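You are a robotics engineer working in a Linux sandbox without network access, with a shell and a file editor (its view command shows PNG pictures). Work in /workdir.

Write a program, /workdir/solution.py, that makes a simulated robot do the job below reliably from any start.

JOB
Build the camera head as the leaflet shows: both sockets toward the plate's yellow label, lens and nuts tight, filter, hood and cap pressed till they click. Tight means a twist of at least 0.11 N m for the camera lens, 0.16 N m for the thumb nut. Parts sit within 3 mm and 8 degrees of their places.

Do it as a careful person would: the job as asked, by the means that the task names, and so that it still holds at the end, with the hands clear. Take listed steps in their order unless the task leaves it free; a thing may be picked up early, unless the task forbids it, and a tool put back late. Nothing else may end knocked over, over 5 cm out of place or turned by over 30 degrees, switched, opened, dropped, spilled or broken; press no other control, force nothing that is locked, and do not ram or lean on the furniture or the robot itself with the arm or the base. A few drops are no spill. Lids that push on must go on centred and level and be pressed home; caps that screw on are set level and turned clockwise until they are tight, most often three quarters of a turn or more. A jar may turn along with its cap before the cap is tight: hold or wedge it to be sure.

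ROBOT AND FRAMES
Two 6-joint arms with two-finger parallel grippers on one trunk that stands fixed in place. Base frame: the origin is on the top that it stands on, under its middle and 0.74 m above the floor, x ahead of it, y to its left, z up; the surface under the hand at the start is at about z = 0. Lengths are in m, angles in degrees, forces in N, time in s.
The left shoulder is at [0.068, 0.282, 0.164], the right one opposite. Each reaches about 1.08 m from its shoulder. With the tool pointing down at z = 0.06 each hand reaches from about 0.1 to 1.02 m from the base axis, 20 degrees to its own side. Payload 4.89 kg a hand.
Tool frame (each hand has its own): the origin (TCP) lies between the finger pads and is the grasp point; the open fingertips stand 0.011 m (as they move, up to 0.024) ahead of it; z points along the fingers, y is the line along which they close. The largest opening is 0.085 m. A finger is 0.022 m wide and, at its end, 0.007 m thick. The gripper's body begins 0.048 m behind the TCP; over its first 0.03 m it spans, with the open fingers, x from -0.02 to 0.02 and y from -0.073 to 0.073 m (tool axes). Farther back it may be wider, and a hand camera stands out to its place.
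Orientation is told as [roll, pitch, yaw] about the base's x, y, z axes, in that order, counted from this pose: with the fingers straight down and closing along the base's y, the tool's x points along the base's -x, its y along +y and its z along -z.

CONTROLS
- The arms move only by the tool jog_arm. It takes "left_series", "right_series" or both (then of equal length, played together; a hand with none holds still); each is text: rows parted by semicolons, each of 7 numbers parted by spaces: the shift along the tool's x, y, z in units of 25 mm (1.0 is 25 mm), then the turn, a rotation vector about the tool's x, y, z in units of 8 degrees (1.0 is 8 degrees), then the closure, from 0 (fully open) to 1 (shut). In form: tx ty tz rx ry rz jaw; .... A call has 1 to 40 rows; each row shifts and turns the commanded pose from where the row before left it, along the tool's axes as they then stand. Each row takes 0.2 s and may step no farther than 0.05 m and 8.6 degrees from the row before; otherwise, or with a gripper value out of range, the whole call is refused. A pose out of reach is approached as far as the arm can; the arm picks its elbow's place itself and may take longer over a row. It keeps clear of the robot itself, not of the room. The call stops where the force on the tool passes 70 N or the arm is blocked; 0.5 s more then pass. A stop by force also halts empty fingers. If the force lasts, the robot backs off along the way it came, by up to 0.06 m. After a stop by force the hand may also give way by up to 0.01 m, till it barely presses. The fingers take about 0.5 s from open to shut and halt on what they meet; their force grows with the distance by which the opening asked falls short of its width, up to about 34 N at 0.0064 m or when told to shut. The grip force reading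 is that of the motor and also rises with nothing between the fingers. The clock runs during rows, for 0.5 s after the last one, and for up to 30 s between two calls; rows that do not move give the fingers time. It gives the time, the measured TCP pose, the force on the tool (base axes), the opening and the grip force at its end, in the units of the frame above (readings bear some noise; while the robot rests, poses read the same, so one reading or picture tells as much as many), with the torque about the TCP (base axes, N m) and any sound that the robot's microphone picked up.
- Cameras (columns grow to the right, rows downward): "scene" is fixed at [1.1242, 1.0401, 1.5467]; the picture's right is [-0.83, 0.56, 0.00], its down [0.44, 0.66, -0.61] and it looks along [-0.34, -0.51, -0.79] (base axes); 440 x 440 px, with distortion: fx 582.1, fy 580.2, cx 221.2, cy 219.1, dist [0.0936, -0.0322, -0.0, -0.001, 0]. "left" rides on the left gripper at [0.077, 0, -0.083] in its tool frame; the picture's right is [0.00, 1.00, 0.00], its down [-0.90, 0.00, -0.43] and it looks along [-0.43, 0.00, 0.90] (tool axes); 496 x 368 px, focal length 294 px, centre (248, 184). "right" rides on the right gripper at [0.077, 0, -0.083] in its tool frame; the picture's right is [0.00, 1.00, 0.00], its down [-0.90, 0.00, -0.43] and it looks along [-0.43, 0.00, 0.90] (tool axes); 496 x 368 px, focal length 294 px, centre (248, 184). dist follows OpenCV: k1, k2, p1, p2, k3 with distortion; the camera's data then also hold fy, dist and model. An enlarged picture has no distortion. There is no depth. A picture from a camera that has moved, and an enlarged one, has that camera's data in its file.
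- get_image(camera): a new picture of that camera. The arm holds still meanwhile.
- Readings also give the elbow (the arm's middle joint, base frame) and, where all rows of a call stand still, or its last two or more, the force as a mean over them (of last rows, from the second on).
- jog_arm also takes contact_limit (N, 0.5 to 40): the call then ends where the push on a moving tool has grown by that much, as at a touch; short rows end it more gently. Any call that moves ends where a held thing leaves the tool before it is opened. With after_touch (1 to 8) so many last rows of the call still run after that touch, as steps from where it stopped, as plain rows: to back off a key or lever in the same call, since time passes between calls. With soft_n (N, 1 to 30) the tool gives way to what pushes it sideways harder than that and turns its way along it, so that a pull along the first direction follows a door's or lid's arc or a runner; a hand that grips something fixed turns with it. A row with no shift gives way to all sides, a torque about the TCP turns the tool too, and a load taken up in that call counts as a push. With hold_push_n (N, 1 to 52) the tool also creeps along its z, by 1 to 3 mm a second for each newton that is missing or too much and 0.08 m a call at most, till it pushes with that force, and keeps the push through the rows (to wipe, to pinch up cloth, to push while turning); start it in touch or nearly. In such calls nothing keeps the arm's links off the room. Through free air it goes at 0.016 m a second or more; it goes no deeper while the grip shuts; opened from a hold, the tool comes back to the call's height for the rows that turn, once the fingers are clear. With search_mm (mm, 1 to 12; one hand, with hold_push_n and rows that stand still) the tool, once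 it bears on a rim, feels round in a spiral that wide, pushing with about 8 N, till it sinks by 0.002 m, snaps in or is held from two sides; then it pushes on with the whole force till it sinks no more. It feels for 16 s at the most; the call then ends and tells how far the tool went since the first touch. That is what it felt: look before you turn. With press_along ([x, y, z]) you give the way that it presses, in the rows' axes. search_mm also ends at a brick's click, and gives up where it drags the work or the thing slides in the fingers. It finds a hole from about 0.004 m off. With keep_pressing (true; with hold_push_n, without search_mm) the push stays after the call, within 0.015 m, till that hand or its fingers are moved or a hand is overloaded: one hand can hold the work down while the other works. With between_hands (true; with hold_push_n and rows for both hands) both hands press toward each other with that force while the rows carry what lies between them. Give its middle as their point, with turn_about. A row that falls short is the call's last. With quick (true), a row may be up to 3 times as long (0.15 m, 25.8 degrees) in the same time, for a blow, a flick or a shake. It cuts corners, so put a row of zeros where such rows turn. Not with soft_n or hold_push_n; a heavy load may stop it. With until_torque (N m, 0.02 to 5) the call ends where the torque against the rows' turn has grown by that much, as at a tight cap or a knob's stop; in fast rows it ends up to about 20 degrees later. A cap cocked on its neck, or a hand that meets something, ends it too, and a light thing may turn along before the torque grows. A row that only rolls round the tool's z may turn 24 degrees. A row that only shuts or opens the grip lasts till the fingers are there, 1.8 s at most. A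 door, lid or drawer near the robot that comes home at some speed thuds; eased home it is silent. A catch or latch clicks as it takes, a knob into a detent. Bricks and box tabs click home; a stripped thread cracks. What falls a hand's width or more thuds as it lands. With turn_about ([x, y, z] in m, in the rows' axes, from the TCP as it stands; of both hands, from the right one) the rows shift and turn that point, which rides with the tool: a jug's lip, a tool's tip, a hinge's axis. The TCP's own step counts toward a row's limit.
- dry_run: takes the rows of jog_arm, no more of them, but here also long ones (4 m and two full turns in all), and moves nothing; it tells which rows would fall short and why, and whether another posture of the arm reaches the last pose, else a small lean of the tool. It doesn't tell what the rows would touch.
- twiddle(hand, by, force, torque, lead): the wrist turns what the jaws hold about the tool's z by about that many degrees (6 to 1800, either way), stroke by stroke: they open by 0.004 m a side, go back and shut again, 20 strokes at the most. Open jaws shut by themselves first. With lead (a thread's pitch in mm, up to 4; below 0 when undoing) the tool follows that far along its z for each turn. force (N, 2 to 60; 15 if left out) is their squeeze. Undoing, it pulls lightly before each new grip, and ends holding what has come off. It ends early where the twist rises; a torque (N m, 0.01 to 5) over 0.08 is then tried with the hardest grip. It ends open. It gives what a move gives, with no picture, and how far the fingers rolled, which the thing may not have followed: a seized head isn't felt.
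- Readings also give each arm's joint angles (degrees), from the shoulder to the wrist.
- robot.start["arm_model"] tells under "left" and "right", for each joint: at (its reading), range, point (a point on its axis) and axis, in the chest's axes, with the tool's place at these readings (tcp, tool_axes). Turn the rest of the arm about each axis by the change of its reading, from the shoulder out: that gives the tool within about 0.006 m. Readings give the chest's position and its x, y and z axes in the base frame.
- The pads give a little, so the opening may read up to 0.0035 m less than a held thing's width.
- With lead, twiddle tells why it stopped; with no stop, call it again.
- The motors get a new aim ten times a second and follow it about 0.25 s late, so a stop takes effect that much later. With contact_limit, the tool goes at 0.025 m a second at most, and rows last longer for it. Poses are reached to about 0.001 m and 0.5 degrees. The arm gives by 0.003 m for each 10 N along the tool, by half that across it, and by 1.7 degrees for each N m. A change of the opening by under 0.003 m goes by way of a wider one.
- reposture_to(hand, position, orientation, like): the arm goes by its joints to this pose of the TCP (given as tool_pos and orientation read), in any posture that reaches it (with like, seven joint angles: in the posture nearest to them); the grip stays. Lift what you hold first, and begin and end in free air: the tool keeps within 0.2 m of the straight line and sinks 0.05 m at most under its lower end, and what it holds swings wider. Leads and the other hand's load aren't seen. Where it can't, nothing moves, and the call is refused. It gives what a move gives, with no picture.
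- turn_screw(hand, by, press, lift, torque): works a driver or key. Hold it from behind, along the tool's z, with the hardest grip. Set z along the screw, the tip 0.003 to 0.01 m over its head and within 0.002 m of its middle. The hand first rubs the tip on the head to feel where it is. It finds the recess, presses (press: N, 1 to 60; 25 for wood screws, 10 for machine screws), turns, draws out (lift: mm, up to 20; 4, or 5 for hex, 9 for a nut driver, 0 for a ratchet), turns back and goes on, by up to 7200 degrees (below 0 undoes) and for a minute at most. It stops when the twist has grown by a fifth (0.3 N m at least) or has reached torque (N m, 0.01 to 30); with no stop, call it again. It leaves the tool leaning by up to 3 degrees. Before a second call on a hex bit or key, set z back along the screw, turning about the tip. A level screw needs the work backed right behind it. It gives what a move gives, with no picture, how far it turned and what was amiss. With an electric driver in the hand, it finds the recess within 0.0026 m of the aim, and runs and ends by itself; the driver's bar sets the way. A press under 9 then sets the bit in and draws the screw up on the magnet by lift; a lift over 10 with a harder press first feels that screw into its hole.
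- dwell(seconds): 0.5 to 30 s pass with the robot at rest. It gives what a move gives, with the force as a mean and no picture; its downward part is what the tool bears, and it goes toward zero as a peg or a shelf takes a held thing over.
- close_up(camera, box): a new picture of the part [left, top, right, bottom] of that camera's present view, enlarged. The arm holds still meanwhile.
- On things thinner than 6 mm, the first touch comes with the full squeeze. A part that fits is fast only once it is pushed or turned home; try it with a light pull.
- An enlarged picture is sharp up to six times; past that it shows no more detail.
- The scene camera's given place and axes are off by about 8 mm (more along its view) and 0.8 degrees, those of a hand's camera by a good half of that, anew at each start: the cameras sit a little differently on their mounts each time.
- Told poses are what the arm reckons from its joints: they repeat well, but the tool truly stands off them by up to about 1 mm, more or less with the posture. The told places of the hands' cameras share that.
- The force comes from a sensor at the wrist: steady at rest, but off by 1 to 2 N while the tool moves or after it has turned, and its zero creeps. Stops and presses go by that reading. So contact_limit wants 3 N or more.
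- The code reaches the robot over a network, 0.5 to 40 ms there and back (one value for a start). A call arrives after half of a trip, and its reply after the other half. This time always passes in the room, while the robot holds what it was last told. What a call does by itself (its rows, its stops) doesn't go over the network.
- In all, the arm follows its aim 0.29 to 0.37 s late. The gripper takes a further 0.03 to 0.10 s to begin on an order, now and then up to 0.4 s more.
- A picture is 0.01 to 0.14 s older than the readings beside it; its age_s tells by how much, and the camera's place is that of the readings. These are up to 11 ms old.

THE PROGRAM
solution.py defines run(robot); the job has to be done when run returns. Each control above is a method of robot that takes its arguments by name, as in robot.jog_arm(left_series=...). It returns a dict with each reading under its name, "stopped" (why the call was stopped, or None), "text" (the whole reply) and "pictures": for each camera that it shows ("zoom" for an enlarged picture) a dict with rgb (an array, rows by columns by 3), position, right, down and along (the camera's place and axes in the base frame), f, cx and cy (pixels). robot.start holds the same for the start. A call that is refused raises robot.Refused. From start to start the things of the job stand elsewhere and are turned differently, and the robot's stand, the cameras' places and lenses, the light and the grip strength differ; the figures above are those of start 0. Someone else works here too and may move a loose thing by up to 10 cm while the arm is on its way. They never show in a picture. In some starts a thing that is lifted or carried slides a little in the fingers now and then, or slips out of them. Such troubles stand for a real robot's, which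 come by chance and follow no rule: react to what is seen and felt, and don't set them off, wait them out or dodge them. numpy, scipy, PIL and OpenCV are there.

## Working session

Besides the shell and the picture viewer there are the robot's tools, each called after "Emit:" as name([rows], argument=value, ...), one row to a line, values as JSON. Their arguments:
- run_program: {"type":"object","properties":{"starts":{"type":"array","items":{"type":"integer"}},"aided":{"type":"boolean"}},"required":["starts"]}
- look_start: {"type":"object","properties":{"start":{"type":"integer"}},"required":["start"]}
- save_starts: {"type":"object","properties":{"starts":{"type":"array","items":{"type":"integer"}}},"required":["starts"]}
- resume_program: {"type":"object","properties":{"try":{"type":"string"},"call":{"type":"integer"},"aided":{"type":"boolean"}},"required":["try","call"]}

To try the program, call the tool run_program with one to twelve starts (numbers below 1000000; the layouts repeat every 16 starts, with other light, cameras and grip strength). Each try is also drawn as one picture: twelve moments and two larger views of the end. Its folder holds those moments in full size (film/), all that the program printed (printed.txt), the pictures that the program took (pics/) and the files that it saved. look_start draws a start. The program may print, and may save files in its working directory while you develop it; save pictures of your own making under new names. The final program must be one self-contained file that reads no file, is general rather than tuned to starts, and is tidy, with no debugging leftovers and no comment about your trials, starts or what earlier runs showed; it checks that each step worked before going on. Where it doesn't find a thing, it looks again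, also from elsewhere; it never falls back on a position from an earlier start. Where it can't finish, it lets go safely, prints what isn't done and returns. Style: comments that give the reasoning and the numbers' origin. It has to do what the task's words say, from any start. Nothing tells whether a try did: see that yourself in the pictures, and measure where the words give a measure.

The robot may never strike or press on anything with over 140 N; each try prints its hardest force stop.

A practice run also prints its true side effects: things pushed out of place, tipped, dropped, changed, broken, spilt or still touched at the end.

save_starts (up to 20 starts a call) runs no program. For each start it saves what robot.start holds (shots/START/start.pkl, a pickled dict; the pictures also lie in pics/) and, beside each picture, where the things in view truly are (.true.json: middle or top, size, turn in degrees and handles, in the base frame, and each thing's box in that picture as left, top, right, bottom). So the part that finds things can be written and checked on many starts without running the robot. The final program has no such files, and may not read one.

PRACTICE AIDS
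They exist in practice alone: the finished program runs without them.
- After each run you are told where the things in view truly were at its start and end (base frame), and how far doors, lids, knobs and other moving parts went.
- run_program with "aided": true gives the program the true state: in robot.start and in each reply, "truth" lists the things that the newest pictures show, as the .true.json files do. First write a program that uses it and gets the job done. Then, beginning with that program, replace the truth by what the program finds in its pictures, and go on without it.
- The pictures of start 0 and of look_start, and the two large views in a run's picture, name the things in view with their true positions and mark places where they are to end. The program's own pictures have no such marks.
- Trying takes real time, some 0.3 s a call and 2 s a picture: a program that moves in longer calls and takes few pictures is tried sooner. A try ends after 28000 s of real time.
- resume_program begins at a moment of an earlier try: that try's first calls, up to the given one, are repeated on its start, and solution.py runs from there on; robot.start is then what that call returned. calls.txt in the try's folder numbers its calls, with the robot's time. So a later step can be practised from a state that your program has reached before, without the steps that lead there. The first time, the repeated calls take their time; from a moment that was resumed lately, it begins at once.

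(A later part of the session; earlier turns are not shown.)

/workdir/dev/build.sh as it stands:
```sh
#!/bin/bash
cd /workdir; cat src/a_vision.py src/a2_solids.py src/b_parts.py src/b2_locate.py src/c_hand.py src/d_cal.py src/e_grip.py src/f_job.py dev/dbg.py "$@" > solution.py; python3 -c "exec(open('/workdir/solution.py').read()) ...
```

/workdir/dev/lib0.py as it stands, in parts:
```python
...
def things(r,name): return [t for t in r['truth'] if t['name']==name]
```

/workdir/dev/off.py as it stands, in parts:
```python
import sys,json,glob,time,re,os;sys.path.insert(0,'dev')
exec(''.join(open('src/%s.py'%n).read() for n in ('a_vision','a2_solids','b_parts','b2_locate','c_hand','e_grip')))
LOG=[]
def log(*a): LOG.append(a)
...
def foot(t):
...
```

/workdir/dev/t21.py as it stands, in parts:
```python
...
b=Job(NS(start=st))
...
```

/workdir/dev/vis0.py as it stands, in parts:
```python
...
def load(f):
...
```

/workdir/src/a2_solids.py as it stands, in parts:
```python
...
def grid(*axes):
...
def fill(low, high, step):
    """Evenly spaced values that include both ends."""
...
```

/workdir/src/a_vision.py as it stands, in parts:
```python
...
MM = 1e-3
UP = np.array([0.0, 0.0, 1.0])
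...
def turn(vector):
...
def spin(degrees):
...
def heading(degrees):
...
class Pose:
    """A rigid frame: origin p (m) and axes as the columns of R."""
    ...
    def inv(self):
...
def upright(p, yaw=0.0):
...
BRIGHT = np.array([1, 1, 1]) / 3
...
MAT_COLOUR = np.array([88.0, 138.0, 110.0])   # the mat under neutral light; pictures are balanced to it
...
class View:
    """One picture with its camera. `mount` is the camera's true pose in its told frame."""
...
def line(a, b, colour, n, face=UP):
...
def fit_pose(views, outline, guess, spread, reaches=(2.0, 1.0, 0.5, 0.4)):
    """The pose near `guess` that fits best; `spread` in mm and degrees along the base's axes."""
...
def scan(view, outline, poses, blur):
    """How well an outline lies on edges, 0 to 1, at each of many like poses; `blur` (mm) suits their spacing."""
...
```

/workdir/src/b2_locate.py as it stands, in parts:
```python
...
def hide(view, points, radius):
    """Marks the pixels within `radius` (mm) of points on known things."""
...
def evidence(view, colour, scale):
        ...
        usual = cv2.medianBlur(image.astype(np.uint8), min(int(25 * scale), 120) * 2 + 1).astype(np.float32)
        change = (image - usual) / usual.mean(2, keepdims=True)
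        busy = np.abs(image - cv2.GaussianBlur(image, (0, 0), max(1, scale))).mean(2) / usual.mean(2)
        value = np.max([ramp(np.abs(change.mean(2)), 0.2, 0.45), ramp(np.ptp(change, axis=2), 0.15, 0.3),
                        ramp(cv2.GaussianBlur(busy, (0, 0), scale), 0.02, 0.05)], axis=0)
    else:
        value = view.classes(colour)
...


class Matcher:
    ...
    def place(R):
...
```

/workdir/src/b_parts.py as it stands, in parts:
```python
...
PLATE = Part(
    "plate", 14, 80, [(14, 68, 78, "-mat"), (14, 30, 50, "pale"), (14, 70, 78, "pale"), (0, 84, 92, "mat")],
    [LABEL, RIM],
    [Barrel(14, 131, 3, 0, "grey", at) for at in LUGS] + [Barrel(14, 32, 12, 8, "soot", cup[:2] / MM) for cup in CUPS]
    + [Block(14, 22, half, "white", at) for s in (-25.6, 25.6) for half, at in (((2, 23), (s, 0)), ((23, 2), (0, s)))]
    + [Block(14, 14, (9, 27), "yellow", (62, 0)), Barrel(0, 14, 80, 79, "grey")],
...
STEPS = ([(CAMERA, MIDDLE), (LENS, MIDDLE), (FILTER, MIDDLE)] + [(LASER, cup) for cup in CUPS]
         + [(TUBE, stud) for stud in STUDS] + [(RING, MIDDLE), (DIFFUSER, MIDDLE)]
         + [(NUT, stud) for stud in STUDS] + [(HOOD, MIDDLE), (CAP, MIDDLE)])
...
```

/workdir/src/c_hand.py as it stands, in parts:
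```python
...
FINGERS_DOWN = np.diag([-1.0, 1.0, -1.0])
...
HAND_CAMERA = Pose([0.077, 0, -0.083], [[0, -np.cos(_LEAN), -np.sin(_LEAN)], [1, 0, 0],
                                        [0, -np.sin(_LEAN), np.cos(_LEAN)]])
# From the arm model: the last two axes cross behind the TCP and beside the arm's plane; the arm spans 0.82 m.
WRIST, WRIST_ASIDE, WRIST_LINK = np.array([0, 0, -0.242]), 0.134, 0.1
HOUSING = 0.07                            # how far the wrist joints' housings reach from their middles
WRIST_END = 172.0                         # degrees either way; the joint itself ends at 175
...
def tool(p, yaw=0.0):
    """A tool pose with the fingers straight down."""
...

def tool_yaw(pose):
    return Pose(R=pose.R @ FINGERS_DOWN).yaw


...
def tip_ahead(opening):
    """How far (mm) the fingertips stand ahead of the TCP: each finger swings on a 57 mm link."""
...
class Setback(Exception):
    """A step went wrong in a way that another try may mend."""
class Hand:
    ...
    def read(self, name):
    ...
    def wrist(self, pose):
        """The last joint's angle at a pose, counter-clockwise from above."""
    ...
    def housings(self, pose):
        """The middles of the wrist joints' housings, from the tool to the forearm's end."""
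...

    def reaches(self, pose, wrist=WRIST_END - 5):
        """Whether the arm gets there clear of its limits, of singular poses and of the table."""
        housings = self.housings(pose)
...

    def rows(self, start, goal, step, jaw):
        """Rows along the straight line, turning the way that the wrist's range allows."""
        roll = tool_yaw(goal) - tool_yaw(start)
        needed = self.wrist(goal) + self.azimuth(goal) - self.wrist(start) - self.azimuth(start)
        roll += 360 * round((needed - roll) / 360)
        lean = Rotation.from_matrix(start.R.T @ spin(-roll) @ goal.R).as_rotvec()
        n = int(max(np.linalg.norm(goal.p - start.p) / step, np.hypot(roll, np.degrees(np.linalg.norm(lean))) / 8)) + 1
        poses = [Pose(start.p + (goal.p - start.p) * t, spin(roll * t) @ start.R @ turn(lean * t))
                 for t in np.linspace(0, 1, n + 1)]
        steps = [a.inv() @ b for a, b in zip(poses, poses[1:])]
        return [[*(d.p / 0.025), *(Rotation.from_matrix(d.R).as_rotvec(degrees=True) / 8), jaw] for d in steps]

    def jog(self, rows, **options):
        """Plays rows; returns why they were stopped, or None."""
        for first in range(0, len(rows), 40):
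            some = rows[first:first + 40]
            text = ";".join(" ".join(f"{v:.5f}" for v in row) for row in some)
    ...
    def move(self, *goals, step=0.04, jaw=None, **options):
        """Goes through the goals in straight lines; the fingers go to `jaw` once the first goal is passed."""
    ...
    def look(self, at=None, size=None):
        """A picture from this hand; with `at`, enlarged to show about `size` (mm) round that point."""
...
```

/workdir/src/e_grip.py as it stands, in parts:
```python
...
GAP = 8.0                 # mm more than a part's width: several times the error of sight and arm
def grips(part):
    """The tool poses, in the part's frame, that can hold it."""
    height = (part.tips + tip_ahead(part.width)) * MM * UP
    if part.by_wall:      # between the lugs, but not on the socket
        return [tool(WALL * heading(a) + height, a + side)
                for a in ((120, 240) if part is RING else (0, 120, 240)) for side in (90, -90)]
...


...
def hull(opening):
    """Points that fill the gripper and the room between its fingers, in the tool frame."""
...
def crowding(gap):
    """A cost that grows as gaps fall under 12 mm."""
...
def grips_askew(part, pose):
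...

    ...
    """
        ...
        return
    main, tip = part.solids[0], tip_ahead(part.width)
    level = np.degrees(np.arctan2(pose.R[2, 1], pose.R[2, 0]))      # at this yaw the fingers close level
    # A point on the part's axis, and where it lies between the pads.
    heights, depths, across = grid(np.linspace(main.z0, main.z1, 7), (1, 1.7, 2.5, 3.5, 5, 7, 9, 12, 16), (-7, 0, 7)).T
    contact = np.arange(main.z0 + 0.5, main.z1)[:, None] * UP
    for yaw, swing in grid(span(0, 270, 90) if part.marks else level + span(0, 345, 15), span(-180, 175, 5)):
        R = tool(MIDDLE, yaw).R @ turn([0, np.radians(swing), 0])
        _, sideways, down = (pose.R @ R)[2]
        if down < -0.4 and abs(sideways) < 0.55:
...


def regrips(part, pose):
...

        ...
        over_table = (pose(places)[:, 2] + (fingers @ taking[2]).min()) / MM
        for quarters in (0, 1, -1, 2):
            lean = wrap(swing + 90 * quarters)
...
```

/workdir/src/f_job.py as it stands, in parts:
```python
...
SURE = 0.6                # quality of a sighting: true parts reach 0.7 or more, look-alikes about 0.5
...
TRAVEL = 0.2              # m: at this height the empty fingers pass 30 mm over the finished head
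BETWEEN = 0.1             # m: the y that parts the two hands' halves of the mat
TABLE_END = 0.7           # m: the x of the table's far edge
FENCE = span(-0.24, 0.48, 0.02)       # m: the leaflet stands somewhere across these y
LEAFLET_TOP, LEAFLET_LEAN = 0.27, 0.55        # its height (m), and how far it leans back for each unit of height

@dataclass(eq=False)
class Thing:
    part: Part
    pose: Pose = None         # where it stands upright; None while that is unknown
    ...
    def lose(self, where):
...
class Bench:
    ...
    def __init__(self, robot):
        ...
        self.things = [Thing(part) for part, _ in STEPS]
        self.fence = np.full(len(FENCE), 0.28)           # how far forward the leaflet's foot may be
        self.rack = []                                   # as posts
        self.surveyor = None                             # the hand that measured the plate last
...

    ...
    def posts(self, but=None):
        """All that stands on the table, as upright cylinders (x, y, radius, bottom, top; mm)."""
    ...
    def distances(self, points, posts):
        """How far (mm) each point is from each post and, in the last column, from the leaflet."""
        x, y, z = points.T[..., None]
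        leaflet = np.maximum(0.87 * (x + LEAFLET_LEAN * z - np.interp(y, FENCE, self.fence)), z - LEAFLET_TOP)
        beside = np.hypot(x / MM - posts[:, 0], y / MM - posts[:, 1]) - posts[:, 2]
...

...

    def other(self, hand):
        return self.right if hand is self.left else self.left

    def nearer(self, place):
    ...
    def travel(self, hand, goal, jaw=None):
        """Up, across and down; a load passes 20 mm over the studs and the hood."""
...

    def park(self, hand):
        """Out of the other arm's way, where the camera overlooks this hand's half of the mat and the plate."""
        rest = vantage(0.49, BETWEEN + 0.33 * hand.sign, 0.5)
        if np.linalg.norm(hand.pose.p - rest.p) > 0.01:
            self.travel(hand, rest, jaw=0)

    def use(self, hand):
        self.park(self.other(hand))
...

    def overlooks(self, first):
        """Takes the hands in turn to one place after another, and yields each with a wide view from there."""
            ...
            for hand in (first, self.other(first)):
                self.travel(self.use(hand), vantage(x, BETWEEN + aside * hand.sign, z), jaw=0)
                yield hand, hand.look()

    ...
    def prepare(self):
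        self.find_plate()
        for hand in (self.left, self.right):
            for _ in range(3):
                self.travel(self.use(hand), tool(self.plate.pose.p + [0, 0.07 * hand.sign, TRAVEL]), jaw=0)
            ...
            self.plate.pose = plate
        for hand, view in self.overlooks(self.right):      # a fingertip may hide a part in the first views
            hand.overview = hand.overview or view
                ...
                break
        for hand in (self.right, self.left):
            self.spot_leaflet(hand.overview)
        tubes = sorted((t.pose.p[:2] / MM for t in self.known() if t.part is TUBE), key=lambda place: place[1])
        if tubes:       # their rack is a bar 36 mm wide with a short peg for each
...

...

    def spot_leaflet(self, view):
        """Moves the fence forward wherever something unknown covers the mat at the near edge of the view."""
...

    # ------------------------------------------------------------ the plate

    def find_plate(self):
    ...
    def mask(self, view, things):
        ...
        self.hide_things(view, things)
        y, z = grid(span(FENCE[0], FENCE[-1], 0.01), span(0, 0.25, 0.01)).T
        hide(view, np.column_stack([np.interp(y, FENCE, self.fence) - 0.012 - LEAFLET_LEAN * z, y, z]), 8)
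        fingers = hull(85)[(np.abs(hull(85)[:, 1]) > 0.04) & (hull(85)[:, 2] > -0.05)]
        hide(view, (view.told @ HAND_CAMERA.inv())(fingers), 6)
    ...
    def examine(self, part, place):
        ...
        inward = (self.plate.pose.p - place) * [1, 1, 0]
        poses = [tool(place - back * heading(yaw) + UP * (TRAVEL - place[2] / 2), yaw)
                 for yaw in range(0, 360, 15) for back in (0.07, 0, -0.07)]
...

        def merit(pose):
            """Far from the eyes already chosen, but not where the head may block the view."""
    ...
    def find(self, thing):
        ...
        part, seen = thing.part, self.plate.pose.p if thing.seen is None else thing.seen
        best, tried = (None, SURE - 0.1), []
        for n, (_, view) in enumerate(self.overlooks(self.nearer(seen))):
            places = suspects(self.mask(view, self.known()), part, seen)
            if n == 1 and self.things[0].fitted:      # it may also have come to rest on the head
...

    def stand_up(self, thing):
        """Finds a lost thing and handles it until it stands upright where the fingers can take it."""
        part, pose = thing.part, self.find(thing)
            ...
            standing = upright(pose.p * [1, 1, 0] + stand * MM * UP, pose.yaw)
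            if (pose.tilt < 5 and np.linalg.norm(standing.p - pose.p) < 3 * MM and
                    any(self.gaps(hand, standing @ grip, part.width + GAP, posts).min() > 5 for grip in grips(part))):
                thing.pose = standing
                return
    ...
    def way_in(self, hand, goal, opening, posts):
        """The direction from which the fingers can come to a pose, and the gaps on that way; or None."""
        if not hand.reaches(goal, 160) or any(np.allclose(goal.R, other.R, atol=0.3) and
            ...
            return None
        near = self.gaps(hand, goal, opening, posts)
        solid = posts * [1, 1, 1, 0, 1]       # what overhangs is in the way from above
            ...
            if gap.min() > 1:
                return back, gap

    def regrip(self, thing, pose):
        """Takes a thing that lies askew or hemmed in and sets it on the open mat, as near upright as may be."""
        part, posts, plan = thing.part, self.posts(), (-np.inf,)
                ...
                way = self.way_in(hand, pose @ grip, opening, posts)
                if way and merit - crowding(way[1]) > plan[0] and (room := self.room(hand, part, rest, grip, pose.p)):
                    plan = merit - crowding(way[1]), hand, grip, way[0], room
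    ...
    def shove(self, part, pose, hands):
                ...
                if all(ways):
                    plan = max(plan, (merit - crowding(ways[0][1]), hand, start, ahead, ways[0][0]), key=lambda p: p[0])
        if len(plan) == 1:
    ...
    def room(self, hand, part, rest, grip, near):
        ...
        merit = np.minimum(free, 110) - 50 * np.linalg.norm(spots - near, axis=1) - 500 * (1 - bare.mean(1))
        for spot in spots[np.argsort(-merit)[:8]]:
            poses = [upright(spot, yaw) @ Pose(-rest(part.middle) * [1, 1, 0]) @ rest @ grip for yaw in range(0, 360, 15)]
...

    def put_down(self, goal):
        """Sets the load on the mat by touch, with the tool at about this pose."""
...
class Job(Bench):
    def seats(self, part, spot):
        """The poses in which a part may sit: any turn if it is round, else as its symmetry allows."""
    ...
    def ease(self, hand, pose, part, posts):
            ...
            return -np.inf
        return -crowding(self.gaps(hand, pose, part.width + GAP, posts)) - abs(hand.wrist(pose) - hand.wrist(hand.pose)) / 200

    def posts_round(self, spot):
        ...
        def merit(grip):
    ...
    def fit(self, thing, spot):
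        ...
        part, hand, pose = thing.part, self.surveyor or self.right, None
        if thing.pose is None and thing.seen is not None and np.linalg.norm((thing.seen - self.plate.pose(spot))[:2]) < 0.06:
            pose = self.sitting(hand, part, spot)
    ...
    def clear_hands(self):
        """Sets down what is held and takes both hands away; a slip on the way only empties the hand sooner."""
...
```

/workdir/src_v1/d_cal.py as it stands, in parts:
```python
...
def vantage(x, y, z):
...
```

```bash
cd /workdir && export OMP_NUM_THREADS=1 OPENBLAS_NUM_THREADS=1; cp -r src src_v2 && python3 - <<'E'
import re
def sub(f,a,b,n=1):
    s=open('src/'+f).read(); assert s.count(a)>=1,(f,a); open('src/'+f,'w').write(s.replace(a,b) if n==0 else s.replace(a,b,n))
def cut(f,a,b,new):
    s=open('src/'+f).read(); i=s.index(a); j=s.index(b,i); open('src/'+f,'w').write(s[:i]+new+s[j:])

# ---- hand
sub('c_hand.py','''# From the arm model: the last two axes cross behind the TCP and beside the arm's plane; the arm spans 0.82 m.
WRIST, WRIST_ASIDE, WRIST_LINK = np.array([0, 0, -0.242]), 0.134, 0.1
''','''# From the arm model: the last two axes cross behind the TCP. That point and the upper arm lie to the
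# inner side of the arm's plane.
WRIST, ASIDE, WRIST_LINK, UPPER_ARM, FOREARM = np.array([0, 0, -0.242]), 0.135, 0.1, 0.425, 0.392
''')
sub('c_hand.py','WRIST_ASIDE','ASIDE',0)
sub('c_hand.py','''def tool_yaw(pose):
    return Pose(R=pose.R @ FINGERS_DOWN).yaw
''','''def tool_lean(pose):
    """The shortest turn (a rotation vector) from fingers straight down to the pose's direction."""
    axis = np.cross(pose.R[:, 2], UP)
    return axis / (np.linalg.norm(axis) + 1e-12) * np.radians(180 - pose.tilt)


def tool_yaw(pose):
    return Pose(R=turn(-tool_lean(pose)) @ pose.R @ FINGERS_DOWN).yaw
''')
sub('c_hand.py','''    def reaches(self''','''    def upper_arm(self, pose):
        """The upper arm's root and its direction."""
        azimuth, span = self.azimuth(pose), self.housings(pose)[2] - self.shoulder
        length = np.linalg.norm(span)
        rise = (np.arctan2(span[2], span @ heading(azimuth))
                + np.arccos(min(1, (UPPER_ARM ** 2 + length ** 2 - FOREARM ** 2) / (2 * UPPER_ARM * length))))
        return (self.shoulder - self.sign * ASIDE * heading(azimuth + 90),
                np.cos(rise) * heading(azimuth) + np.sin(rise) * UP)

    def reaches(self'''.replace('span','across'))
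cut('c_hand.py','    def rows(self','        steps = [a.inv()','''    def rows(self, start, goal, step, jaw):
        """Rows along the straight line, turning the way that the wrist's range allows.

        Lean and yaw change each on its own, so that the wrist does not swing out on the way.
        """
        roll = tool_yaw(goal) - tool_yaw(start)
        needed = self.wrist(goal) + self.azimuth(goal) - self.wrist(start) - self.azimuth(start)
        roll += 360 * round((needed - roll) / 360)
        lean, level = tool_lean(start), tool(start.p, tool_yaw(start))
        tip = tool_lean(goal) - lean
        # The two turns' axes may be 30 degrees from square, which adds to a row's turn.
        degrees = np.hypot(roll, np.degrees(np.linalg.norm(tip))) + 0.25 * min(abs(roll), np.degrees(np.linalg.norm(tip)))
        n = int(max(np.linalg.norm(goal.p - start.p) / step, degrees / 8)) + 1
        poses = [Pose(start.p + (goal.p - start.p) * t, turn(lean + tip * t) @ spin(roll * t) @ level.R)
                 for t in np.linspace(0, 1, n + 1)]
''')

# ---- grips
cut('e_grip.py','    if part.by_wall:\n        for grip in grips(part):','    level = np.degrees','''    main, tip = part.solids[0], tip_ahead(part.width)
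    if part.by_wall:      # a leaning grip takes the wall with the pads' lower corners
        for grip in grips(part):
            for aside, swing in grid((-20, 0, 20), (0, 20, -20, 35, -35, 50, -50)):
                R, wall = spin(aside) @ grip.R @ turn([0, np.radians(swing), 0]), spin(aside) @ grip(tip * MM * UP)
                yield R, swing, (wall - R @ [-11 * np.sign(swing), 0, tip] * MM)[None], np.array([8 if swing else 12])
        return
''')
sub('e_grip.py','for quarters in (0, 1, -1, 2):','for quarters in (0,) if part.by_wall else (0, 1, -1, 2):')

# ---- leaflet
open('src/e2_leaflet.py','w').write('''

# ---------------------------------------------------------------- the leaflet
# An A3 sheet that leans back by 30 degrees on a loose stand between the shoulders. Its frame has its
# origin in the middle of the sheet's foot and x toward the mat; sizes in mm.

HALF_SHEET, SHEET_BACK, SHEET_TOP = 210.0, 150.0, 257.0
SHEET_FACE = np.array([0.866, 0, 0.5])
SHEET = np.vstack([line((0, -HALF_SHEET, 1), (0, HALF_SHEET, 1), BRIGHT, 24, SHEET_FACE),
                   line((0, HALF_SHEET, 1), (-SHEET_BACK / 2, HALF_SHEET, SHEET_TOP / 2), BRIGHT, 12, SHEET_FACE),
                   line((-SHEET_BACK / 2, -HALF_SHEET, SHEET_TOP / 2), (0, -HALF_SHEET, 1), BRIGHT, 12, SHEET_FACE)])


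def sight_leaflet(view):
    """The leaflet's pose, sought over all the room behind the parts, and the share of its outline that shows."""
    turns = [spin(yaw) for yaw in span(-24, 24, 3)]
    poses = [Pose(place, R) for place in grid(span(0.2, 0.42, 0.01), span(-0.2, 0.35, 0.012), [0]) for R in turns]
    guess = poses[scan(view, lambda eye: SHEET, poses, 6).argmax()]
    return fit_pose([view], lambda eye: SHEET, guess, (10, 10, 0.1, 0.01, 0.01, 3), (12, 6, 4))


def leaflet_distance(leaflet, points):
    """How far (mm) points are in front of the sheet, beside it or over it."""
    points = leaflet.inv()(points) / MM
    return np.max([points @ SHEET_FACE, np.abs(points[:, 1]) - HALF_SHEET, points[:, 2] - SHEET_TOP], axis=0)


def nudge(leaflet, hand, pose):
    """How far (mm) the upper arm would shift the leaflet's middle with the tool at this pose; below 0 if clear.

    The arm's root swings forward as it turns outward, and the stand then pivots about its far end.
    """
    root, way = hand.upper_arm(pose)
    along = span(0, 300, 10)
    radius = np.where(along < 100, 60, 48)
    x, y, z = leaflet.inv()(root + np.outer(along * MM, way)).T / MM
    beside = np.hypot(np.maximum(0, np.abs(y) - HALF_SHEET), np.maximum(0, z - SHEET_TOP))
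    push = np.where(beside < radius, x + SHEET_BACK + np.sqrt(np.maximum(0, radius ** 2 - beside ** 2)), -100)
    shift = (push * HALF_SHEET / (HALF_SHEET + np.minimum(np.abs(y), HALF_SHEET))).max()
    # A flat upper arm bears down on the top edge; the stand then jams instead of sliding.
    return shift * (4 if shift > 0 and way[2] < np.sin(np.radians(52)) and way[0] > 0 else 1)
''')
f='f_job.py'
cut(f,'FENCE = span','\n\n@dataclass','NUDGE = 28.0              # mm that the arms may shift the leaflet, where nothing less will do: about half of the limit\n')
sub(f,'''        self.fence = np.full(len(FENCE), 0.28)           # how far forward the leaflet's foot may be
''','''        self.leaflet = self.leaflet_home = None          # its pose now, and before the arms came near it
''')
cut(f,'''        x, y, z = points.T[..., None]
        leaflet =''','    def other(self','''        x, y, z = points.T[..., None] / MM
        beside = np.hypot(x - posts[:, 0], y - posts[:, 1]) - posts[:, 2]
        return np.column_stack([np.maximum(beside, np.maximum(z - posts[:, 4], posts[:, 3] - z)),
                                leaflet_distance(self.leaflet, points)])

    def gaps(self, hand, pose, opening, posts):
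        """The gap (mm) between a hand at a pose and each obstacle; last, a like measure for the upper arm."""
        return np.append(np.minimum(self.distances(pose(hull(opening)), posts).min(0),
                                    self.distances(hand.housings(pose), posts).min(0) - HOUSING / MM),
                         12.5 * (1 - nudge(self.leaflet_home, hand, pose) / NUDGE))

    def spare(self, hand, pose, point):
        """A viewing pose, leaned about the point that it looks at if that keeps the arm off the leaflet."""
        def leaned(degrees, bearing):
            return Pose(point, turn(heading(bearing) * np.radians(degrees))) @ Pose(-point) @ pose

        options = [(degrees + 2 * max(0, 3 + nudge(self.leaflet_home, hand, option)), option)
                   for degrees in span(0, 40, 5) for bearing in range(0, 360, 45) if degrees or not bearing
                   if hand.reaches(option := leaned(degrees, bearing))]
        return min(options, key=lambda option: option[0])[1] if options else None

''')
cut(f,'    def park(self','    def use(self','''    def park(self, hand):
        """High over the leaflet's end: out of the other arm's way, turned inward, with the plate in view."""
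        rest = tool([0.3, 0.25 * hand.sign, 0.6], -35 if hand is self.left else 55)
        if np.linalg.norm(hand.pose.p - rest.p) > 0.01:
            self.travel(hand, rest, jaw=0)

''')
sub(f,'''                self.travel(self.use(hand), vantage(x, BETWEEN + aside * hand.sign, z), jaw=0)
''','''                y = BETWEEN + aside * hand.sign
                self.travel(self.use(hand), self.spare(hand, vantage(x, y, z), np.array([x, y, 0])), jaw=0)
''')
sub(f,'''        self.find_plate()
        for hand in (self.left, self.right):
''','''        self.leaflet_home = self.view_leaflet()
        self.find_plate()
        for hand in (self.right, self.left):
''')
sub(f,'''        for hand, view in self.overlooks(self.right):      # a fingertip''','''        self.leaflet_home = self.view_leaflet()      # once more, now that the camera's true place is known
        for hand, view in self.overlooks(self.right):      # a fingertip''')
sub(f,'''        for hand in (self.right, self.left):
            self.spot_leaflet(hand.overview)
''','')
cut(f,'    def spot_leaflet','    # ------------------------------------------------------------ the plate','''    def view_leaflet(self):
        """Measures the leaflet with the camera turned back toward the robot and the upper arm steep."""
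        for hand, y in ((self.right, 0), (self.left, 0.15), (self.right, -0.1)):
            self.travel(self.use(hand), tool([0.45, y, 0.42], -165 * hand.sign), jaw=0)
            pose, share = sight_leaflet(hand.look())
            log("leaflet", pose, share)
            if share > 0.6:
                self.leaflet = pose
                return pose
        raise Setback("the leaflet is nowhere to be seen")

''')
cut(f,'        y, z = grid(span(FENCE','        fingers = hull(85)','''        y, up = grid(fill(-HALF_SHEET, HALF_SHEET, 8), fill(0, 1, 0.03)).T
        for top in (0, SHEET_TOP):      # the stand's floor and the sheet
            hide(view, self.leaflet(np.column_stack([-4 - SHEET_BACK * up, y, top * up]) * MM), 7)
''')
cut(f,'        poses = [tool(place - back','        def merit(pose):','''        poses = [self.spare(hand, tool(place - back * heading(yaw) + UP * (TRAVEL - place[2] / 2), yaw), place)
                 for yaw in range(0, 360, 20) for back in (0.07, 0, -0.07)]
        poses = [pose for pose in poses if pose and self.gaps(hand, pose, 85, posts).min() > 5]

''')
sub(f,'''        best, tried = (None, SURE - 0.1), []
''','''        best, tried = (None, SURE - 0.1), []
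        self.view_leaflet()
''')
E
sed -i 's#src/e_grip.py src/f_job.py#src/e_grip.py src/e2_leaflet.py src/f_job.py#' dev/build.sh; sed -i "s/'c_hand','e_grip')/'c_hand','e_grip','e2_leaflet')/" dev/off.py
cat > dev/x12.py <<'E'

def run(robot):
    job=Job(robot);R,L=job.right,job.left
    home=job.leaflet_home=job.view_leaflet()
    def see(tag):
        v=R.look();pose,share=sight_leaflet(v)
        log(tag,"az",L.azimuth(L.pose),"rise",np.degrees(np.arcsin(L.upper_arm(L.pose)[1][2])),"model",nudge(home,L,L.pose),"moved",(pose.p-home.p)/MM,pose.yaw-home.yaw,share)
    for az,r in ((4,.5),(4,.54),(4,.58),(4,.61),(15,.5),(15,.58)):
        p=L.shoulder*[1,1,0]+r*heading(az)-.134*heading(az+90)
        L.move(tool([.5,.25,.3]),tool(p+.2*UP),tool(p+.07*UP),step=.03);see("at")
        L.move(tool(p+.25*UP),tool([.5,.25,.3]),step=.03);see("  back")
    job.clear_hands();R.look();L.look()
E
dev/build.sh dev/x12.py
```

```text
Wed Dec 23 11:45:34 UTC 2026
```

Emit:
run_program(starts=[14,0])

```text
start 14: the program ran to its end; ended at 64 s after 31 calls; force stops 0; side effects: none; picture: runs/028_start14/film.png
truly, at the start (base frame, m): head plate middle [0.512, 0.097, 0.065], turned 81.0 degrees; inspection camera middle [0.484, -0.042, 0.024], turned 99.0 degrees; line laser middle [0.57, 0.227, 0.023], turned 114.0 degrees; line laser middle [0.516, 0.238, 0.023], turned 60.0 degrees; spacer tube middle [0.4, -0.225, 0.05], turned 90.0 degrees; spacer tube middle [0.4, -0.17, 0.05], turned 90.0 degrees; spacer tube middle [0.4, -0.115, 0.05], turned 90.0 degrees; ring light middle [0.413, 0.318, 0.009], turned 91.0 degrees; diffuser ring middle [0.41, 0.508, 0.005], turned 108.0 degrees; camera lens middle [0.493, -0.128, 0.023], turned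 101.0 degrees; lens filter middle [0.477, -0.227, 0.008], turned 91.0 degrees; lens hood middle [0.632, -0.233, 0.016], turned 115.0 degrees; lens cap middle [0.604, -0.127, 0.006], turned 71.0 degrees; thumb nut middle [0.539, 0.4, 0.007], turned 60.0 degrees; thumb nut middle [0.65, 0.322, 0.007], turned 93.0 degrees; thumb nut middle [0.587, 0.35, 0.007], turned 91.0 degrees
truly, at the end (base frame, m): head plate middle [0.512, 0.097, 0.065], turned 81.0 degrees; inspection camera middle [0.484, -0.042, 0.024], turned 99.0 degrees; line laser middle [0.57, 0.227, 0.023], turned 114.0 degrees; line laser middle [0.516, 0.238, 0.023], turned 60.0 degrees; spacer tube middle [0.4, -0.225, 0.05], turned 90.0 degrees; spacer tube middle [0.4, -0.17, 0.05], turned 90.0 degrees; spacer tube middle [0.4, -0.115, 0.05], turned 90.0 degrees; ring light middle [0.413, 0.318, 0.009], turned 91.0 degrees; diffuser ring middle [0.41, 0.508, 0.005], turned 108.0 degrees; camera lens middle [0.493, -0.128, 0.023], turned 101.0 degrees; lens filter middle [0.477, -0.227, 0.008], turned 91.0 degrees; lens hood middle [0.632, -0.233, 0.016], turned 115.0 degrees; lens cap middle [0.604, -0.127, 0.006], turned 71.0 degrees; thumb nut middle [0.539, 0.4, 0.007], turned 60.0 degrees; thumb nut middle [0.65, 0.322, 0.007], turned 93.0 degrees; thumb nut middle [0.587, 0.35, 0.007], turned 91.0 degrees

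start 0: the program ran to its end; ended at 64 s after 31 calls; force stops 0; side effects: none; picture: runs/028_start0/film.png
truly, at the start (base frame, m): head plate middle [0.511, 0.132, 0.065], turned 91.0 degrees; inspection camera middle [0.42, -0.025, 0.024], turned 128.0 degrees; line laser middle [0.624, 0.244, 0.023], turned 63.0 degrees; line laser middle [0.562, 0.301, 0.023], turned 67.0 degrees; spacer tube middle [0.4, -0.225, 0.05], turned 90.0 degrees; spacer tube middle [0.4, -0.17, 0.05], turned 90.0 degrees; spacer tube middle [0.4, -0.115, 0.05], turned 90.0 degrees; ring light middle [0.42, 0.299, 0.009], turned 94.0 degrees; diffuser ring middle [0.388, 0.503, 0.005], turned 79.0 degrees; camera lens middle [0.512, -0.047, 0.023], turned 58.0 degrees; lens filter middle [0.483, -0.242, 0.008], turned 69.0 degrees; lens hood middle [0.551, -0.174, 0.016], turned 107.0 degrees; lens cap middle [0.635, -0.024, 0.006], turned 68.0 degrees; thumb nut middle [0.642, 0.349, 0.007], turned 65.0 degrees; thumb nut middle [0.504, 0.46, 0.007], turned 110.0 degrees; thumb nut middle [0.578, 0.416, 0.007], turned 79.0 degrees
truly, at the end (base frame, m): head plate middle [0.511, 0.132, 0.065], turned 91.0 degrees; inspection camera middle [0.42, -0.025, 0.024], turned 128.0 degrees; line laser middle [0.624, 0.244, 0.023], turned 63.0 degrees; line laser middle [0.562, 0.301, 0.023], turned 67.0 degrees; spacer tube middle [0.4, -0.225, 0.05], turned 90.0 degrees; spacer tube middle [0.4, -0.17, 0.05], turned 90.0 degrees; spacer tube middle [0.4, -0.115, 0.05], turned 90.0 degrees; ring light middle [0.42, 0.299, 0.009], turned 94.0 degrees; diffuser ring middle [0.388, 0.503, 0.005], turned 79.0 degrees; camera lens middle [0.512, -0.047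, 0.023], turned 58.0 degrees; lens filter middle [0.483, -0.242, 0.008], turned 69.0 degrees; lens hood middle [0.551, -0.174, 0.016], turned 107.0 degrees; lens cap middle [0.635, -0.024, 0.006], turned 68.0 degrees; thumb nut middle [0.642, 0.349, 0.007], turned 65.0 degrees; thumb nut middle [0.504, 0.46, 0.007], turned 110.0 degrees; thumb nut middle [0.578, 0.416, 0.007], turned 79.0 degrees
```

```bash
cd /workdir && grep -h "^\[" runs/028_start14/log.txt runs/028_start0/log.txt | cut -c1-150; python3 - <<'E'
import cv2,numpy as np,glob
f=[x for x in sorted(glob.glob('/workdir/runs/028_start14/pics/*.png')) if 'scene' not in x and '/000' not in x]
cv2.imwrite('/workdir/dev/m.png',np.hstack([cv2.imread(x) for x in (f[0],f[-2],f[-1])]))
E
```

```text
[3 9.1] leaflet <[296.4, 39.8, -0.0] r[-0.0, -0.0, 7.2]> 1.00
[5 14.9] at az 4.09 rise 75.06 model -50.00 moved [17.1, -4.65, 0.01] -5.87 0.42
[7 18.2]   back az -4.50 rise 84.90 model -50.00 moved [8.38, 9.0, 0.01] -2.32 0.83
[9 21.7] at az 4.15 rise 70.56 model -50.00 moved [11.15, -2.69, 0.0] -2.72 1.00
[11 25.3]   back az -4.62 rise 84.88 model -50.00 moved [10.34, 8.88, 0.01] -2.74 0.77
[13 28.9] at az 4.11 rise 66.26 model -50.00 moved [13.06, -3.18, 0.0] -3.18 1.00
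[15 32.8]   back az -4.51 rise 84.76 model -50.00 moved [13.0, -3.16, 0.0] -3.18 1.00
[17 36.6] at az 4.13 rise 62.94 model 1.02 moved [14.28, -3.3, 0.0] -3.48 1.00
[19 40.5]   back az -4.55 rise 84.77 model -50.00 moved [14.38, -3.25, 0.0] -3.48 1.00
[21 44.4] at az 15.07 rise 75.12 model -50.00 moved [23.58, -3.83, 0.01] -5.91 0.96
[23 48.1]   back az -4.67 rise 84.88 model -50.00 moved [23.56, -3.87, 0.0] -5.92 0.96
[25 52.1] at az 15.01 rise 66.26 model -50.00 moved [26.71, -4.32, 0.01] -6.73 0.94
[27 56.3]   back az -4.68 rise 84.81 model -50.00 moved [26.73, -4.23, 0.01] -6.73 0.96
[3 9.2] leaflet <[268.1, 6.4, -0.0] r[-0.0, -0.0, 3.3]> 0.75
[5 14.9] at az 4.08 rise 75.14 model -50.00 moved [0.01, -0.09, -0.0] -0.01 0.75
[7 18.0]   back az -4.56 rise 84.98 model -50.00 moved [0.07, -0.12, -0.0] -0.01 0.75
[9 21.5] at az 4.04 rise 70.72 model -50.00 moved [0.0, -0.05, 0.0] 0.01 0.75
[11 25.0]   back az -4.54 rise 84.93 model -50.00 moved [0.08, 0.0, 0.0] 0.01 0.75
[13 28.7] at az 4.07 rise 66.26 model -50.00 moved [-0.02, -0.09, 0.0] -0.01 0.75
[15 32.2]   back az -4.48 rise 84.80 model -50.00 moved [0.06, -0.01, 0.0] 0.01 0.75
[17 36.2] at az 4.09 rise 62.99 model -50.00 moved [0.06, -0.07, -0.0] 0.00 0.75
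[19 40.0]   back az -4.49 rise 84.85 model -50.00 moved [0.04, -0.01, -0.0] 0.01 0.75
[21 44.0] at az 15.07 rise 75.17 model -50.00 moved [0.06, -0.03, -0.0] 0.01 0.75
[23 47.7]   back az -4.67 rise 84.90 model -50.00 moved [0.07, -0.06, -0.0] -0.01 0.75
[25 51.8] at az 15.01 rise 66.27 model -50.00 moved [0.04, -0.12, -0.0] -0.02 0.75
[27 56.0]   back az -4.61 rise 84.89 model -50.00 moved [0.09, 0.01, 0.0] 0.01 0.75
```

View /workdir/dev/m.png

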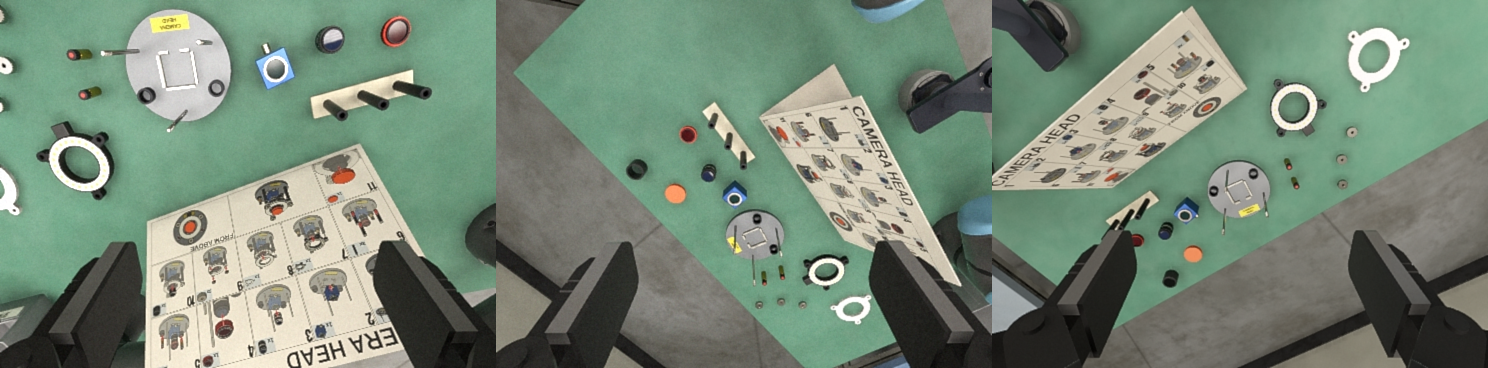

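```bash
cd /workdir && export OMP_NUM_THREADS=1 OPENBLAS_NUM_THREADS=1; python3 - <<'E'
s=open('src/e2_leaflet.py').read()
a=s.index('    beside = np.hypot(np.maximum(0, np.abs(y)');b=s.index('    push = np.where')
s=s[:a]+'''    # Its near corner runs on a circle; the housing at the arm's root reaches 35 mm farther inward than a ball.
    outside = np.hypot(x, np.abs(y) + HALF_SHEET) - np.hypot(SHEET_BACK, 2 * HALF_SHEET) - np.where(along < 70, 35, 5)
    beside = np.hypot(np.maximum(0, outside), np.maximum(0, z - SHEET_TOP))
'''+s[b:]
s=s.replace("np.where(along < 100, 60, 48)","np.where(along < 70, 60, 47)")
open('src/e2_leaflet.py','w').write(s)
E
cat > dev/leaves.py <<'E'
exec(open('dev/t21.py').read().split("if __name__")[0])
def mkleaf(x0,y0,x1,y1): return upright(np.array([x0+x1,y0+y1,0])/2*MM,-np.degrees(np.arctan2(x1-x0,y1-y0)))
LEAF={13:mkleaf(335,-134,272,281),14:mkleaf(318,-163,266,254),6:mkleaf(300,-104,262,314),0:upright([.268,.01,0],3.3)}
for run,(a,c,y0,y1) in pickle.load(open('dev/leaf.pkl','rb')).items():
    y0=y1-.42/np.hypot(1,a)
    LEAF.setdefault(int(run.split('start')[1])%16,mkleaf((a*y0+c)/MM,y0/MM,(a*y1+c)/MM,y1/MM))
E
cat > dev/t23.py <<'E'
exec(open('dev/leaves.py').read())
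L=b.left
def at(az,r,z): return tool(L.shoulder*[1,1,0]+r*heading(az)-.134*heading(az+90)+z*UP)
for k,real in ((13,[277,285,297,307,317,327,338,350,359]),(14,[259,263,275,288,298,308,320,330,337]),(1,[309,308,309,308,308,308,316,326,332]),(6,[264,274,285,295,305,315,327,336,336])):
    x0={13:276,14:257,1:308,6:254}[k]
    print(k,[(round(nudge(LEAF[k],L,at(az,.5,.3))),round((x-x0)*.53)) for az,x in zip((0,4,8,12,16,20,25,30,35),real)])
for k,real in ((14,(9,11,13,14,24,27)),(0,(0,)*6)):
    print(k,[(round(nudge(LEAF[k],L,at(az,r,.07))),x) for (az,r),x in zip(((4,.5),(4,.54),(4,.58),(4,.61),(15,.5),(15,.58)),real)])
for i in range(16):
    T=json.load(open(f'shots/{i}/pics/000_scene.true.json'))['things'];out=[]
    for t in T:
        p=NM[t['name']]
        if p is PLATE: continue
        po=foot(t);h=b.nearer(po.p)
        n=min(nudge(LEAF[i],h,po@g) for g in grips(p)[:6])
        if n>0: out.append(f"{p.name[:4]}{h.side[0]} {n:.0f}")
    print(i,(LEAF[i].p/MM).round()[:2],round(LEAF[i].yaw),out)
E
python3 dev/t23.py
```

```text
13 [(0, 1), (5, 5), (10, 11), (15, 16), (20, 22), (25, 27), (31, 33), (36, 39), (41, 44)]
14 [(0, 1), (6, 3), (12, 10), (17, 16), (22, 22), (27, 27), (33, 33), (38, 39), (43, 42)]
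1 [(-27, 1), (-20, 0), (-15, 1), (-9, 0), (-4, 0), (1, 0), (6, 4), (11, 10), (15, 13)]
6 [(4, 5), (9, 11), (14, 16), (19, 22), (23, 27), (28, 32), (33, 39), (38, 43), (44, 43)]
14 [(15, 9), (17, 11), (20, 13), (21, 14), (28, 24), (33, 27)]
0 [(13, 0), (16, 0), (18, 0), (20, 0), (26, 0), (31, 0)]
0 [268.  10.] 3 ['lasel 7', 'lasel 10', 'diffl 36', 'nutl 23', 'nutl 32', 'nutl 28']
1 [309.  33.] 0 ['diffl 8', 'nutl 3']
2 [324. 122.] -4 ['diffl 3', 'nutl 7']
3 [301.  46.] -14 []
4 [332. 143.] 3 ['diffl 7', 'nutl 8']
5 [265. -44.] -9 ['spacr 4', 'lensr 6', 'filtr 19', 'hoodr 25', 'capr 100']
6 [281. 105.] 5 ['lasel 9', 'lasel 21', 'diffl 37', 'nutl 30', 'nutl 35', 'nutl 20']
7 [340. 161.] 0 ['nutl 0', 'nutl 6']
8 [293.  74.] -13 []
9 [338. 226.] 1 ['nutl 11']
10 [341. 164.] -2 ['nutl 5']
11 [300. -37.] -16 ['hoodr 18']
12 [317. -44.] -11 []
13 [304.  74.] 9 ['lasel 8', 'lasel 5', 'diffl 29', 'nutl 11', 'nutl 30', 'nutl 44']
14 [292.  46.] 7 ['lasel 2', 'diffl 38', 'nutl 27', 'nutl 21', 'nutl 22']
15 [285. -46.] -4 ['filtr 5', 'capr 5']
```

```bash
cd /workdir && export OMP_NUM_THREADS=1 OPENBLAS_NUM_THREADS=1; cat > dev/ed.py <<'E'
def sub(f,a,b,n=1):
    s=open('src/'+f).read(); assert s.count(a)>=1,(f,a); open('src/'+f,'w').write(s.replace(a,b) if n==0 else s.replace(a,b,n))
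def cut(f,a,b,new):
    s=open('src/'+f).read(); i=s.index(a); j=s.index(b,i); open('src/'+f,'w').write(s[:i]+new+s[j:])
E
python3 - <<'E'
exec(open('dev/ed.py').read())
f='f_job.py'
sub('e2_leaflet.py','np.radians(52)','np.radians(48)')
sub(f,'NUDGE = 28.0              # mm that the arms may shift the leaflet, where nothing less will do: about half of the limit',
 'NUDGE = 30.0              # mm that an arm may shift the leaflet to reach a part beside it; the job allows 50')
cut(f,'    def gaps(self','    def other(self','''    def gaps(self, hand, pose, opening, posts):
        """The gap (mm) between a hand at a pose and each obstacle."""
        return np.minimum(self.distances(pose(hull(opening)), posts).min(0),
                          self.distances(hand.housings(pose), posts).min(0) - HOUSING / MM)

    def spares_leaflet(self, hand, pose):
        return nudge(self.leaflet_home, hand, pose) < NUDGE

    def bother(self, hand, pose):
        """A cost, like crowding(), for any touch of the upper arm on the leaflet; steep past what is allowed."""
        return max(0, 3 + nudge(self.leaflet, hand, pose)) / 4 + 100 * (not self.spares_leaflet(hand, pose))

    def viewing(self, hand, pose, point):
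        """A viewing pose, leaned about the point that it looks at as far as keeps the arm off the leaflet."""
        best = np.inf, None
        for degrees, bearing in grid(span(0, 40, 5), span(0, 315, 45)):
            if degrees < best[0]:
                leaned = Pose(point, turn(heading(bearing) * np.radians(degrees))) @ Pose(-point) @ pose
                if hand.reaches(leaned):
                    best = min(best, (degrees + 8 * self.bother(hand, leaned), leaned), key=lambda option: option[0])
        return best[1]

''')
sub(f,'self.spare(','self.viewing(',0)
sub(f,'''        poses = [pose for pose in poses if pose and self.gaps(hand, pose, 85, posts).min() > 5]
''','''        poses = [pose for pose in poses
                 if pose and self.spares_leaflet(hand, pose) and self.gaps(hand, pose, 85, posts).min() > 12]
''')
sub(f,'''            if (pose.tilt < 5 and np.linalg.norm(standing.p - pose.p) < 3 * MM and
                    any(self.gaps(hand, standing @ grip, part.width + GAP, posts).min() > 5 for grip in grips(part))):
''','''            if pose.tilt < 5 and np.linalg.norm(standing.p - pose.p) < 3 * MM and any(
                    self.gaps(hand, goal, part.width + GAP, posts).min() > 5 for goal in self.takes(part, standing)):
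''')
sub(f,'''    def stand_up(self, thing):
''','''    def takes(self, part, pose):
        """The upright grips on a standing part that the arm can get to."""
        hand = self.nearer(pose.p)
        return [goal for grip in grips(part) if hand.reaches(goal := pose @ grip) and self.spares_leaflet(hand, goal)]

    def stand_up(self, thing):
''')
cut(f,'''        """The direction from which the fingers can come''','''        near = self.gaps(hand, goal''','''        """The direction from which the fingers can come to a pose, and the cost of that way; or None."""
        failed = any(np.allclose(goal.R, other.R, atol=0.3) and np.allclose(goal.p, other.p, atol=0.01)
                     for other in self.failed)
        if failed or not hand.reaches(goal, 160) or not self.spares_leaflet(hand, goal):
            return None
''')
sub(f,'return back, gap\n','return back, crowding(gap) + self.bother(hand, goal)\n')
sub(f,'crowding(way[1])','way[1]',0)
sub(f,'crowding(ways[0][1])','ways[0][1]')
sub(f,'"""Takes a thing that lies askew or hemmed in and sets it on the open mat, as near upright as may be."""','"""Takes a thing that lies askew or is hard to get at, and sets it on the open mat, as near upright as may be."""')
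cut(f,'''        for spot in spots[np.argsort(-merit)[:8]]:''','    def put_down','''        merit -= [12 * self.bother(hand, tool(spot + 0.02 * UP)) for spot in spots]
        for spot in spots[np.argsort(-merit)][free[np.argsort(-merit)] > 15][:8]:
            poses = [upright(spot, yaw) @ Pose(-rest(part.middle) * [1, 1, 0]) @ rest @ grip for yaw in range(0, 360, 15)]
            poses = [pose for pose in poses if hand.reaches(pose, 150) and self.spares_leaflet(hand, pose)]
            # With the wrist a quarter turn round, the next grip is in its range from either side.
            for pose in sorted(poses, key=lambda pose: abs(abs(hand.wrist(pose)) - 70) / 20 + self.bother(hand, pose)):
                if self.gaps(hand, pose, part.width + GAP, posts).min() > 10:
                    return pose

''')
sub(f,'''        return -crowding(self.gaps(hand, pose, part.width + GAP, posts)) - abs(hand.wrist(pose) - hand.wrist(hand.pose)) / 200
''','''        return -(crowding(self.gaps(hand, pose, part.width + GAP, posts)) + self.bother(hand, pose)
                 + abs(hand.wrist(pose) - hand.wrist(hand.pose)) / 200)
''')
sub(f,'''        if thing.pose is None and thing.seen is not None''','''        if thing.pose and not self.takes(part, thing.pose):      # a leaning grip must first bring it nearer
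            thing.lose(thing.pose.p)
        if thing.pose is None and thing.seen is not None''')
sub('b2_locate.py','''        change = (image - usual) / usual.mean(2, keepdims=True)
''','''        change = (image - usual) / usual.mean(2, keepdims=True)
        # Beside something large and pale, plain mat would differ from its surroundings too.
        from_mat = (image - MAT_COLOUR) / MAT_COLOUR.mean()
        change = np.where((np.abs(from_mat).sum(2) < np.abs(change).sum(2))[..., None], from_mat, change)
''')
E
cat > dev/t24.py <<'E'
exec(open('dev/leaves.py').read())
import time
def setup(i,step):
    b=Job(NS(start=st));b.leaflet=b.leaflet_home=LEAF[i]
    T=json.load(open(f'shots/{i}/pics/000_scene.true.json'))['things']
    for t in T:
        p=NM[t['name']]
        if p is PLATE: b.plate.pose=foot(t)
        else: [x for x in b.things if x.part is p and x.pose is None][0].pose=foot(t)
    for k in range(step):
        b.things[k].pose=b.seats(*STEPS[k])[0];b.things[k].fitted=True
    b.rack=[(400,y,3.5,0,32) for y in(-225,-170,-115)]+[(400,y,20,0,8) for y in range(-236,-103,11)]
    for h in (b.left,b.right):
        y=BETWEEN+.33*h.sign;po=b.viewing(h,vantage(.49,y,.5),np.array([.49,y,0]))@HAND_CAMERA
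        h.overview=View(dict(rgb=np.zeros((368,496,3))+MAT_COLOUR,position=po.p,right=po.R[:,0],down=po.R[:,1],along=po.R[:,2],f=294,cx=248,cy=184),np.ones(3))
    return b
def stop(*a,**k): raise Stop
if __name__=='__main__':
  for i in (0,5,6,13,14):
    for step in range(15):
        b=setup(i,step);t=b.things[step];pose=t.pose
        if step==0: print(i,'overlooks',[(round(180-(p:=b.viewing(h,vantage(x,BETWEEN+a*h.sign,z),np.array([x,BETWEEN+a*h.sign,0]))).tilt),round(nudge(b.leaflet,h,p))) for h in (b.left,b.right) for x,a,z in ((0.49, 0.33, 0.5), (0.6, 0.12, 0.42), (0.42, 0.2, 0.42), (0.42, 0.48, 0.42))])
        if b.takes(t.part,pose): continue
        t.lose(pose.p);b.use=stop;LOG.clear();t0=time.time()
        try: b.regrip(t,pose)
        except (Stop,Setback) as e: print(i,step,(pose.p/MM).round(),e,[x if isinstance(x,str) else np.round(x).tolist() if not isinstance(x,Pose) else '' for x in (LOG[-1] if LOG else [])],'nudge',round(nudge(b.leaflet,b.nearer(pose.p),b.failed[-1])) if b.failed else None,round(time.time()-t0,1))
E
python3 dev/t24.py
```

```text
0 overlooks [(22, -1), (13, -2), (16, -2), (12, -50), (16, -50), (16, -42), (16, -50), (16, -10)]
0 9 [398. 501.   0.]  ['regrip', 'diffuser', 11.0, 'left', 'lean', 35.0, 35.0, 'tilt', 0.0, 0.0, 'room', [397.0, 664.0, 28.0], 'wrist', 42.0, 71.0] nudge -50 0.4
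0 11 [504. 460.   0.]  ['regrip', 'nut', 16.0, 'left', 'lean', 40.0, 40.0, 'tilt', 0.0, 0.0, 'room', [375.0, 580.0, 28.0], 'wrist', 94.0, 52.0] nudge -50 5.4
5 overlooks [(16, -50), (16, -50), (16, -50), (16, -50), (11, -2), (6, -2), (16, -8), (18, -2)]
6 overlooks [(29, -4), (11, -1), (17, -1), (43, -3), (16, -50), (16, -50), (16, -50), (16, -50)]
6 9 [492. 504.   0.]  ['regrip', 'diffuser', 5.0, 'left', 'lean', 20.0, 20.0, 'tilt', 0.0, 0.0, 'room', [365.0, 288.0, 28.0], 'wrist', 117.0, 89.0] nudge 30 0.3
6 11 [600. 425.   0.]  ['regrip', 'nut', 11.0, 'left', 'lean', 20.0, 20.0, 'tilt', 0.0, 0.0, 'room', [405.0, 250.0, 29.0], 'wrist', 64.0, 78.0] nudge 27 5.5
13 overlooks [(25, -4), (11, -7), (17, -7), (38, -4), (16, -50), (16, -50), (16, -50), (16, -50)]
13 9 [393. 448.   0.]  ['regrip', 'diffuser', 10.0, 'left', 'lean', 0.0, 0.0, 'tilt', 0.0, 0.0, 'room', [375.0, 320.0, 26.0], 'wrist', 44.0, -52.0] nudge 29 0.2
13 11 [649. 394.   0.]  ['regrip', 'nut', 12.0, 'left', 'lean', 0.0, 0.0, 'tilt', 0.0, 0.0, 'room', [405.0, 300.0, 27.0], 'wrist', -138.0, 72.0] nudge 30 8.6
13 12 [497. 541.   0.]  ['regrip', 'nut', 9.0, 'left', 'lean', 35.0, 35.0, 'tilt', 0.0, 0.0, 'room', [404.0, 295.0, 29.0], 'wrist', 78.0, 97.0] nudge 28 2.9
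14 overlooks [(25, -5), (6, -3), (17, -8), (22, -50), (16, -50), (16, -50), (16, -50), (16, -50)]
14 9 [419. 511.   0.]  ['regrip', 'diffuser', 8.0, 'left', 'lean', 50.0, 50.0, 'tilt', 0.0, 0.0, 'room', [417.0, 258.0, 26.0], 'wrist', 51.0, 2.0] nudge -50 0.3
```

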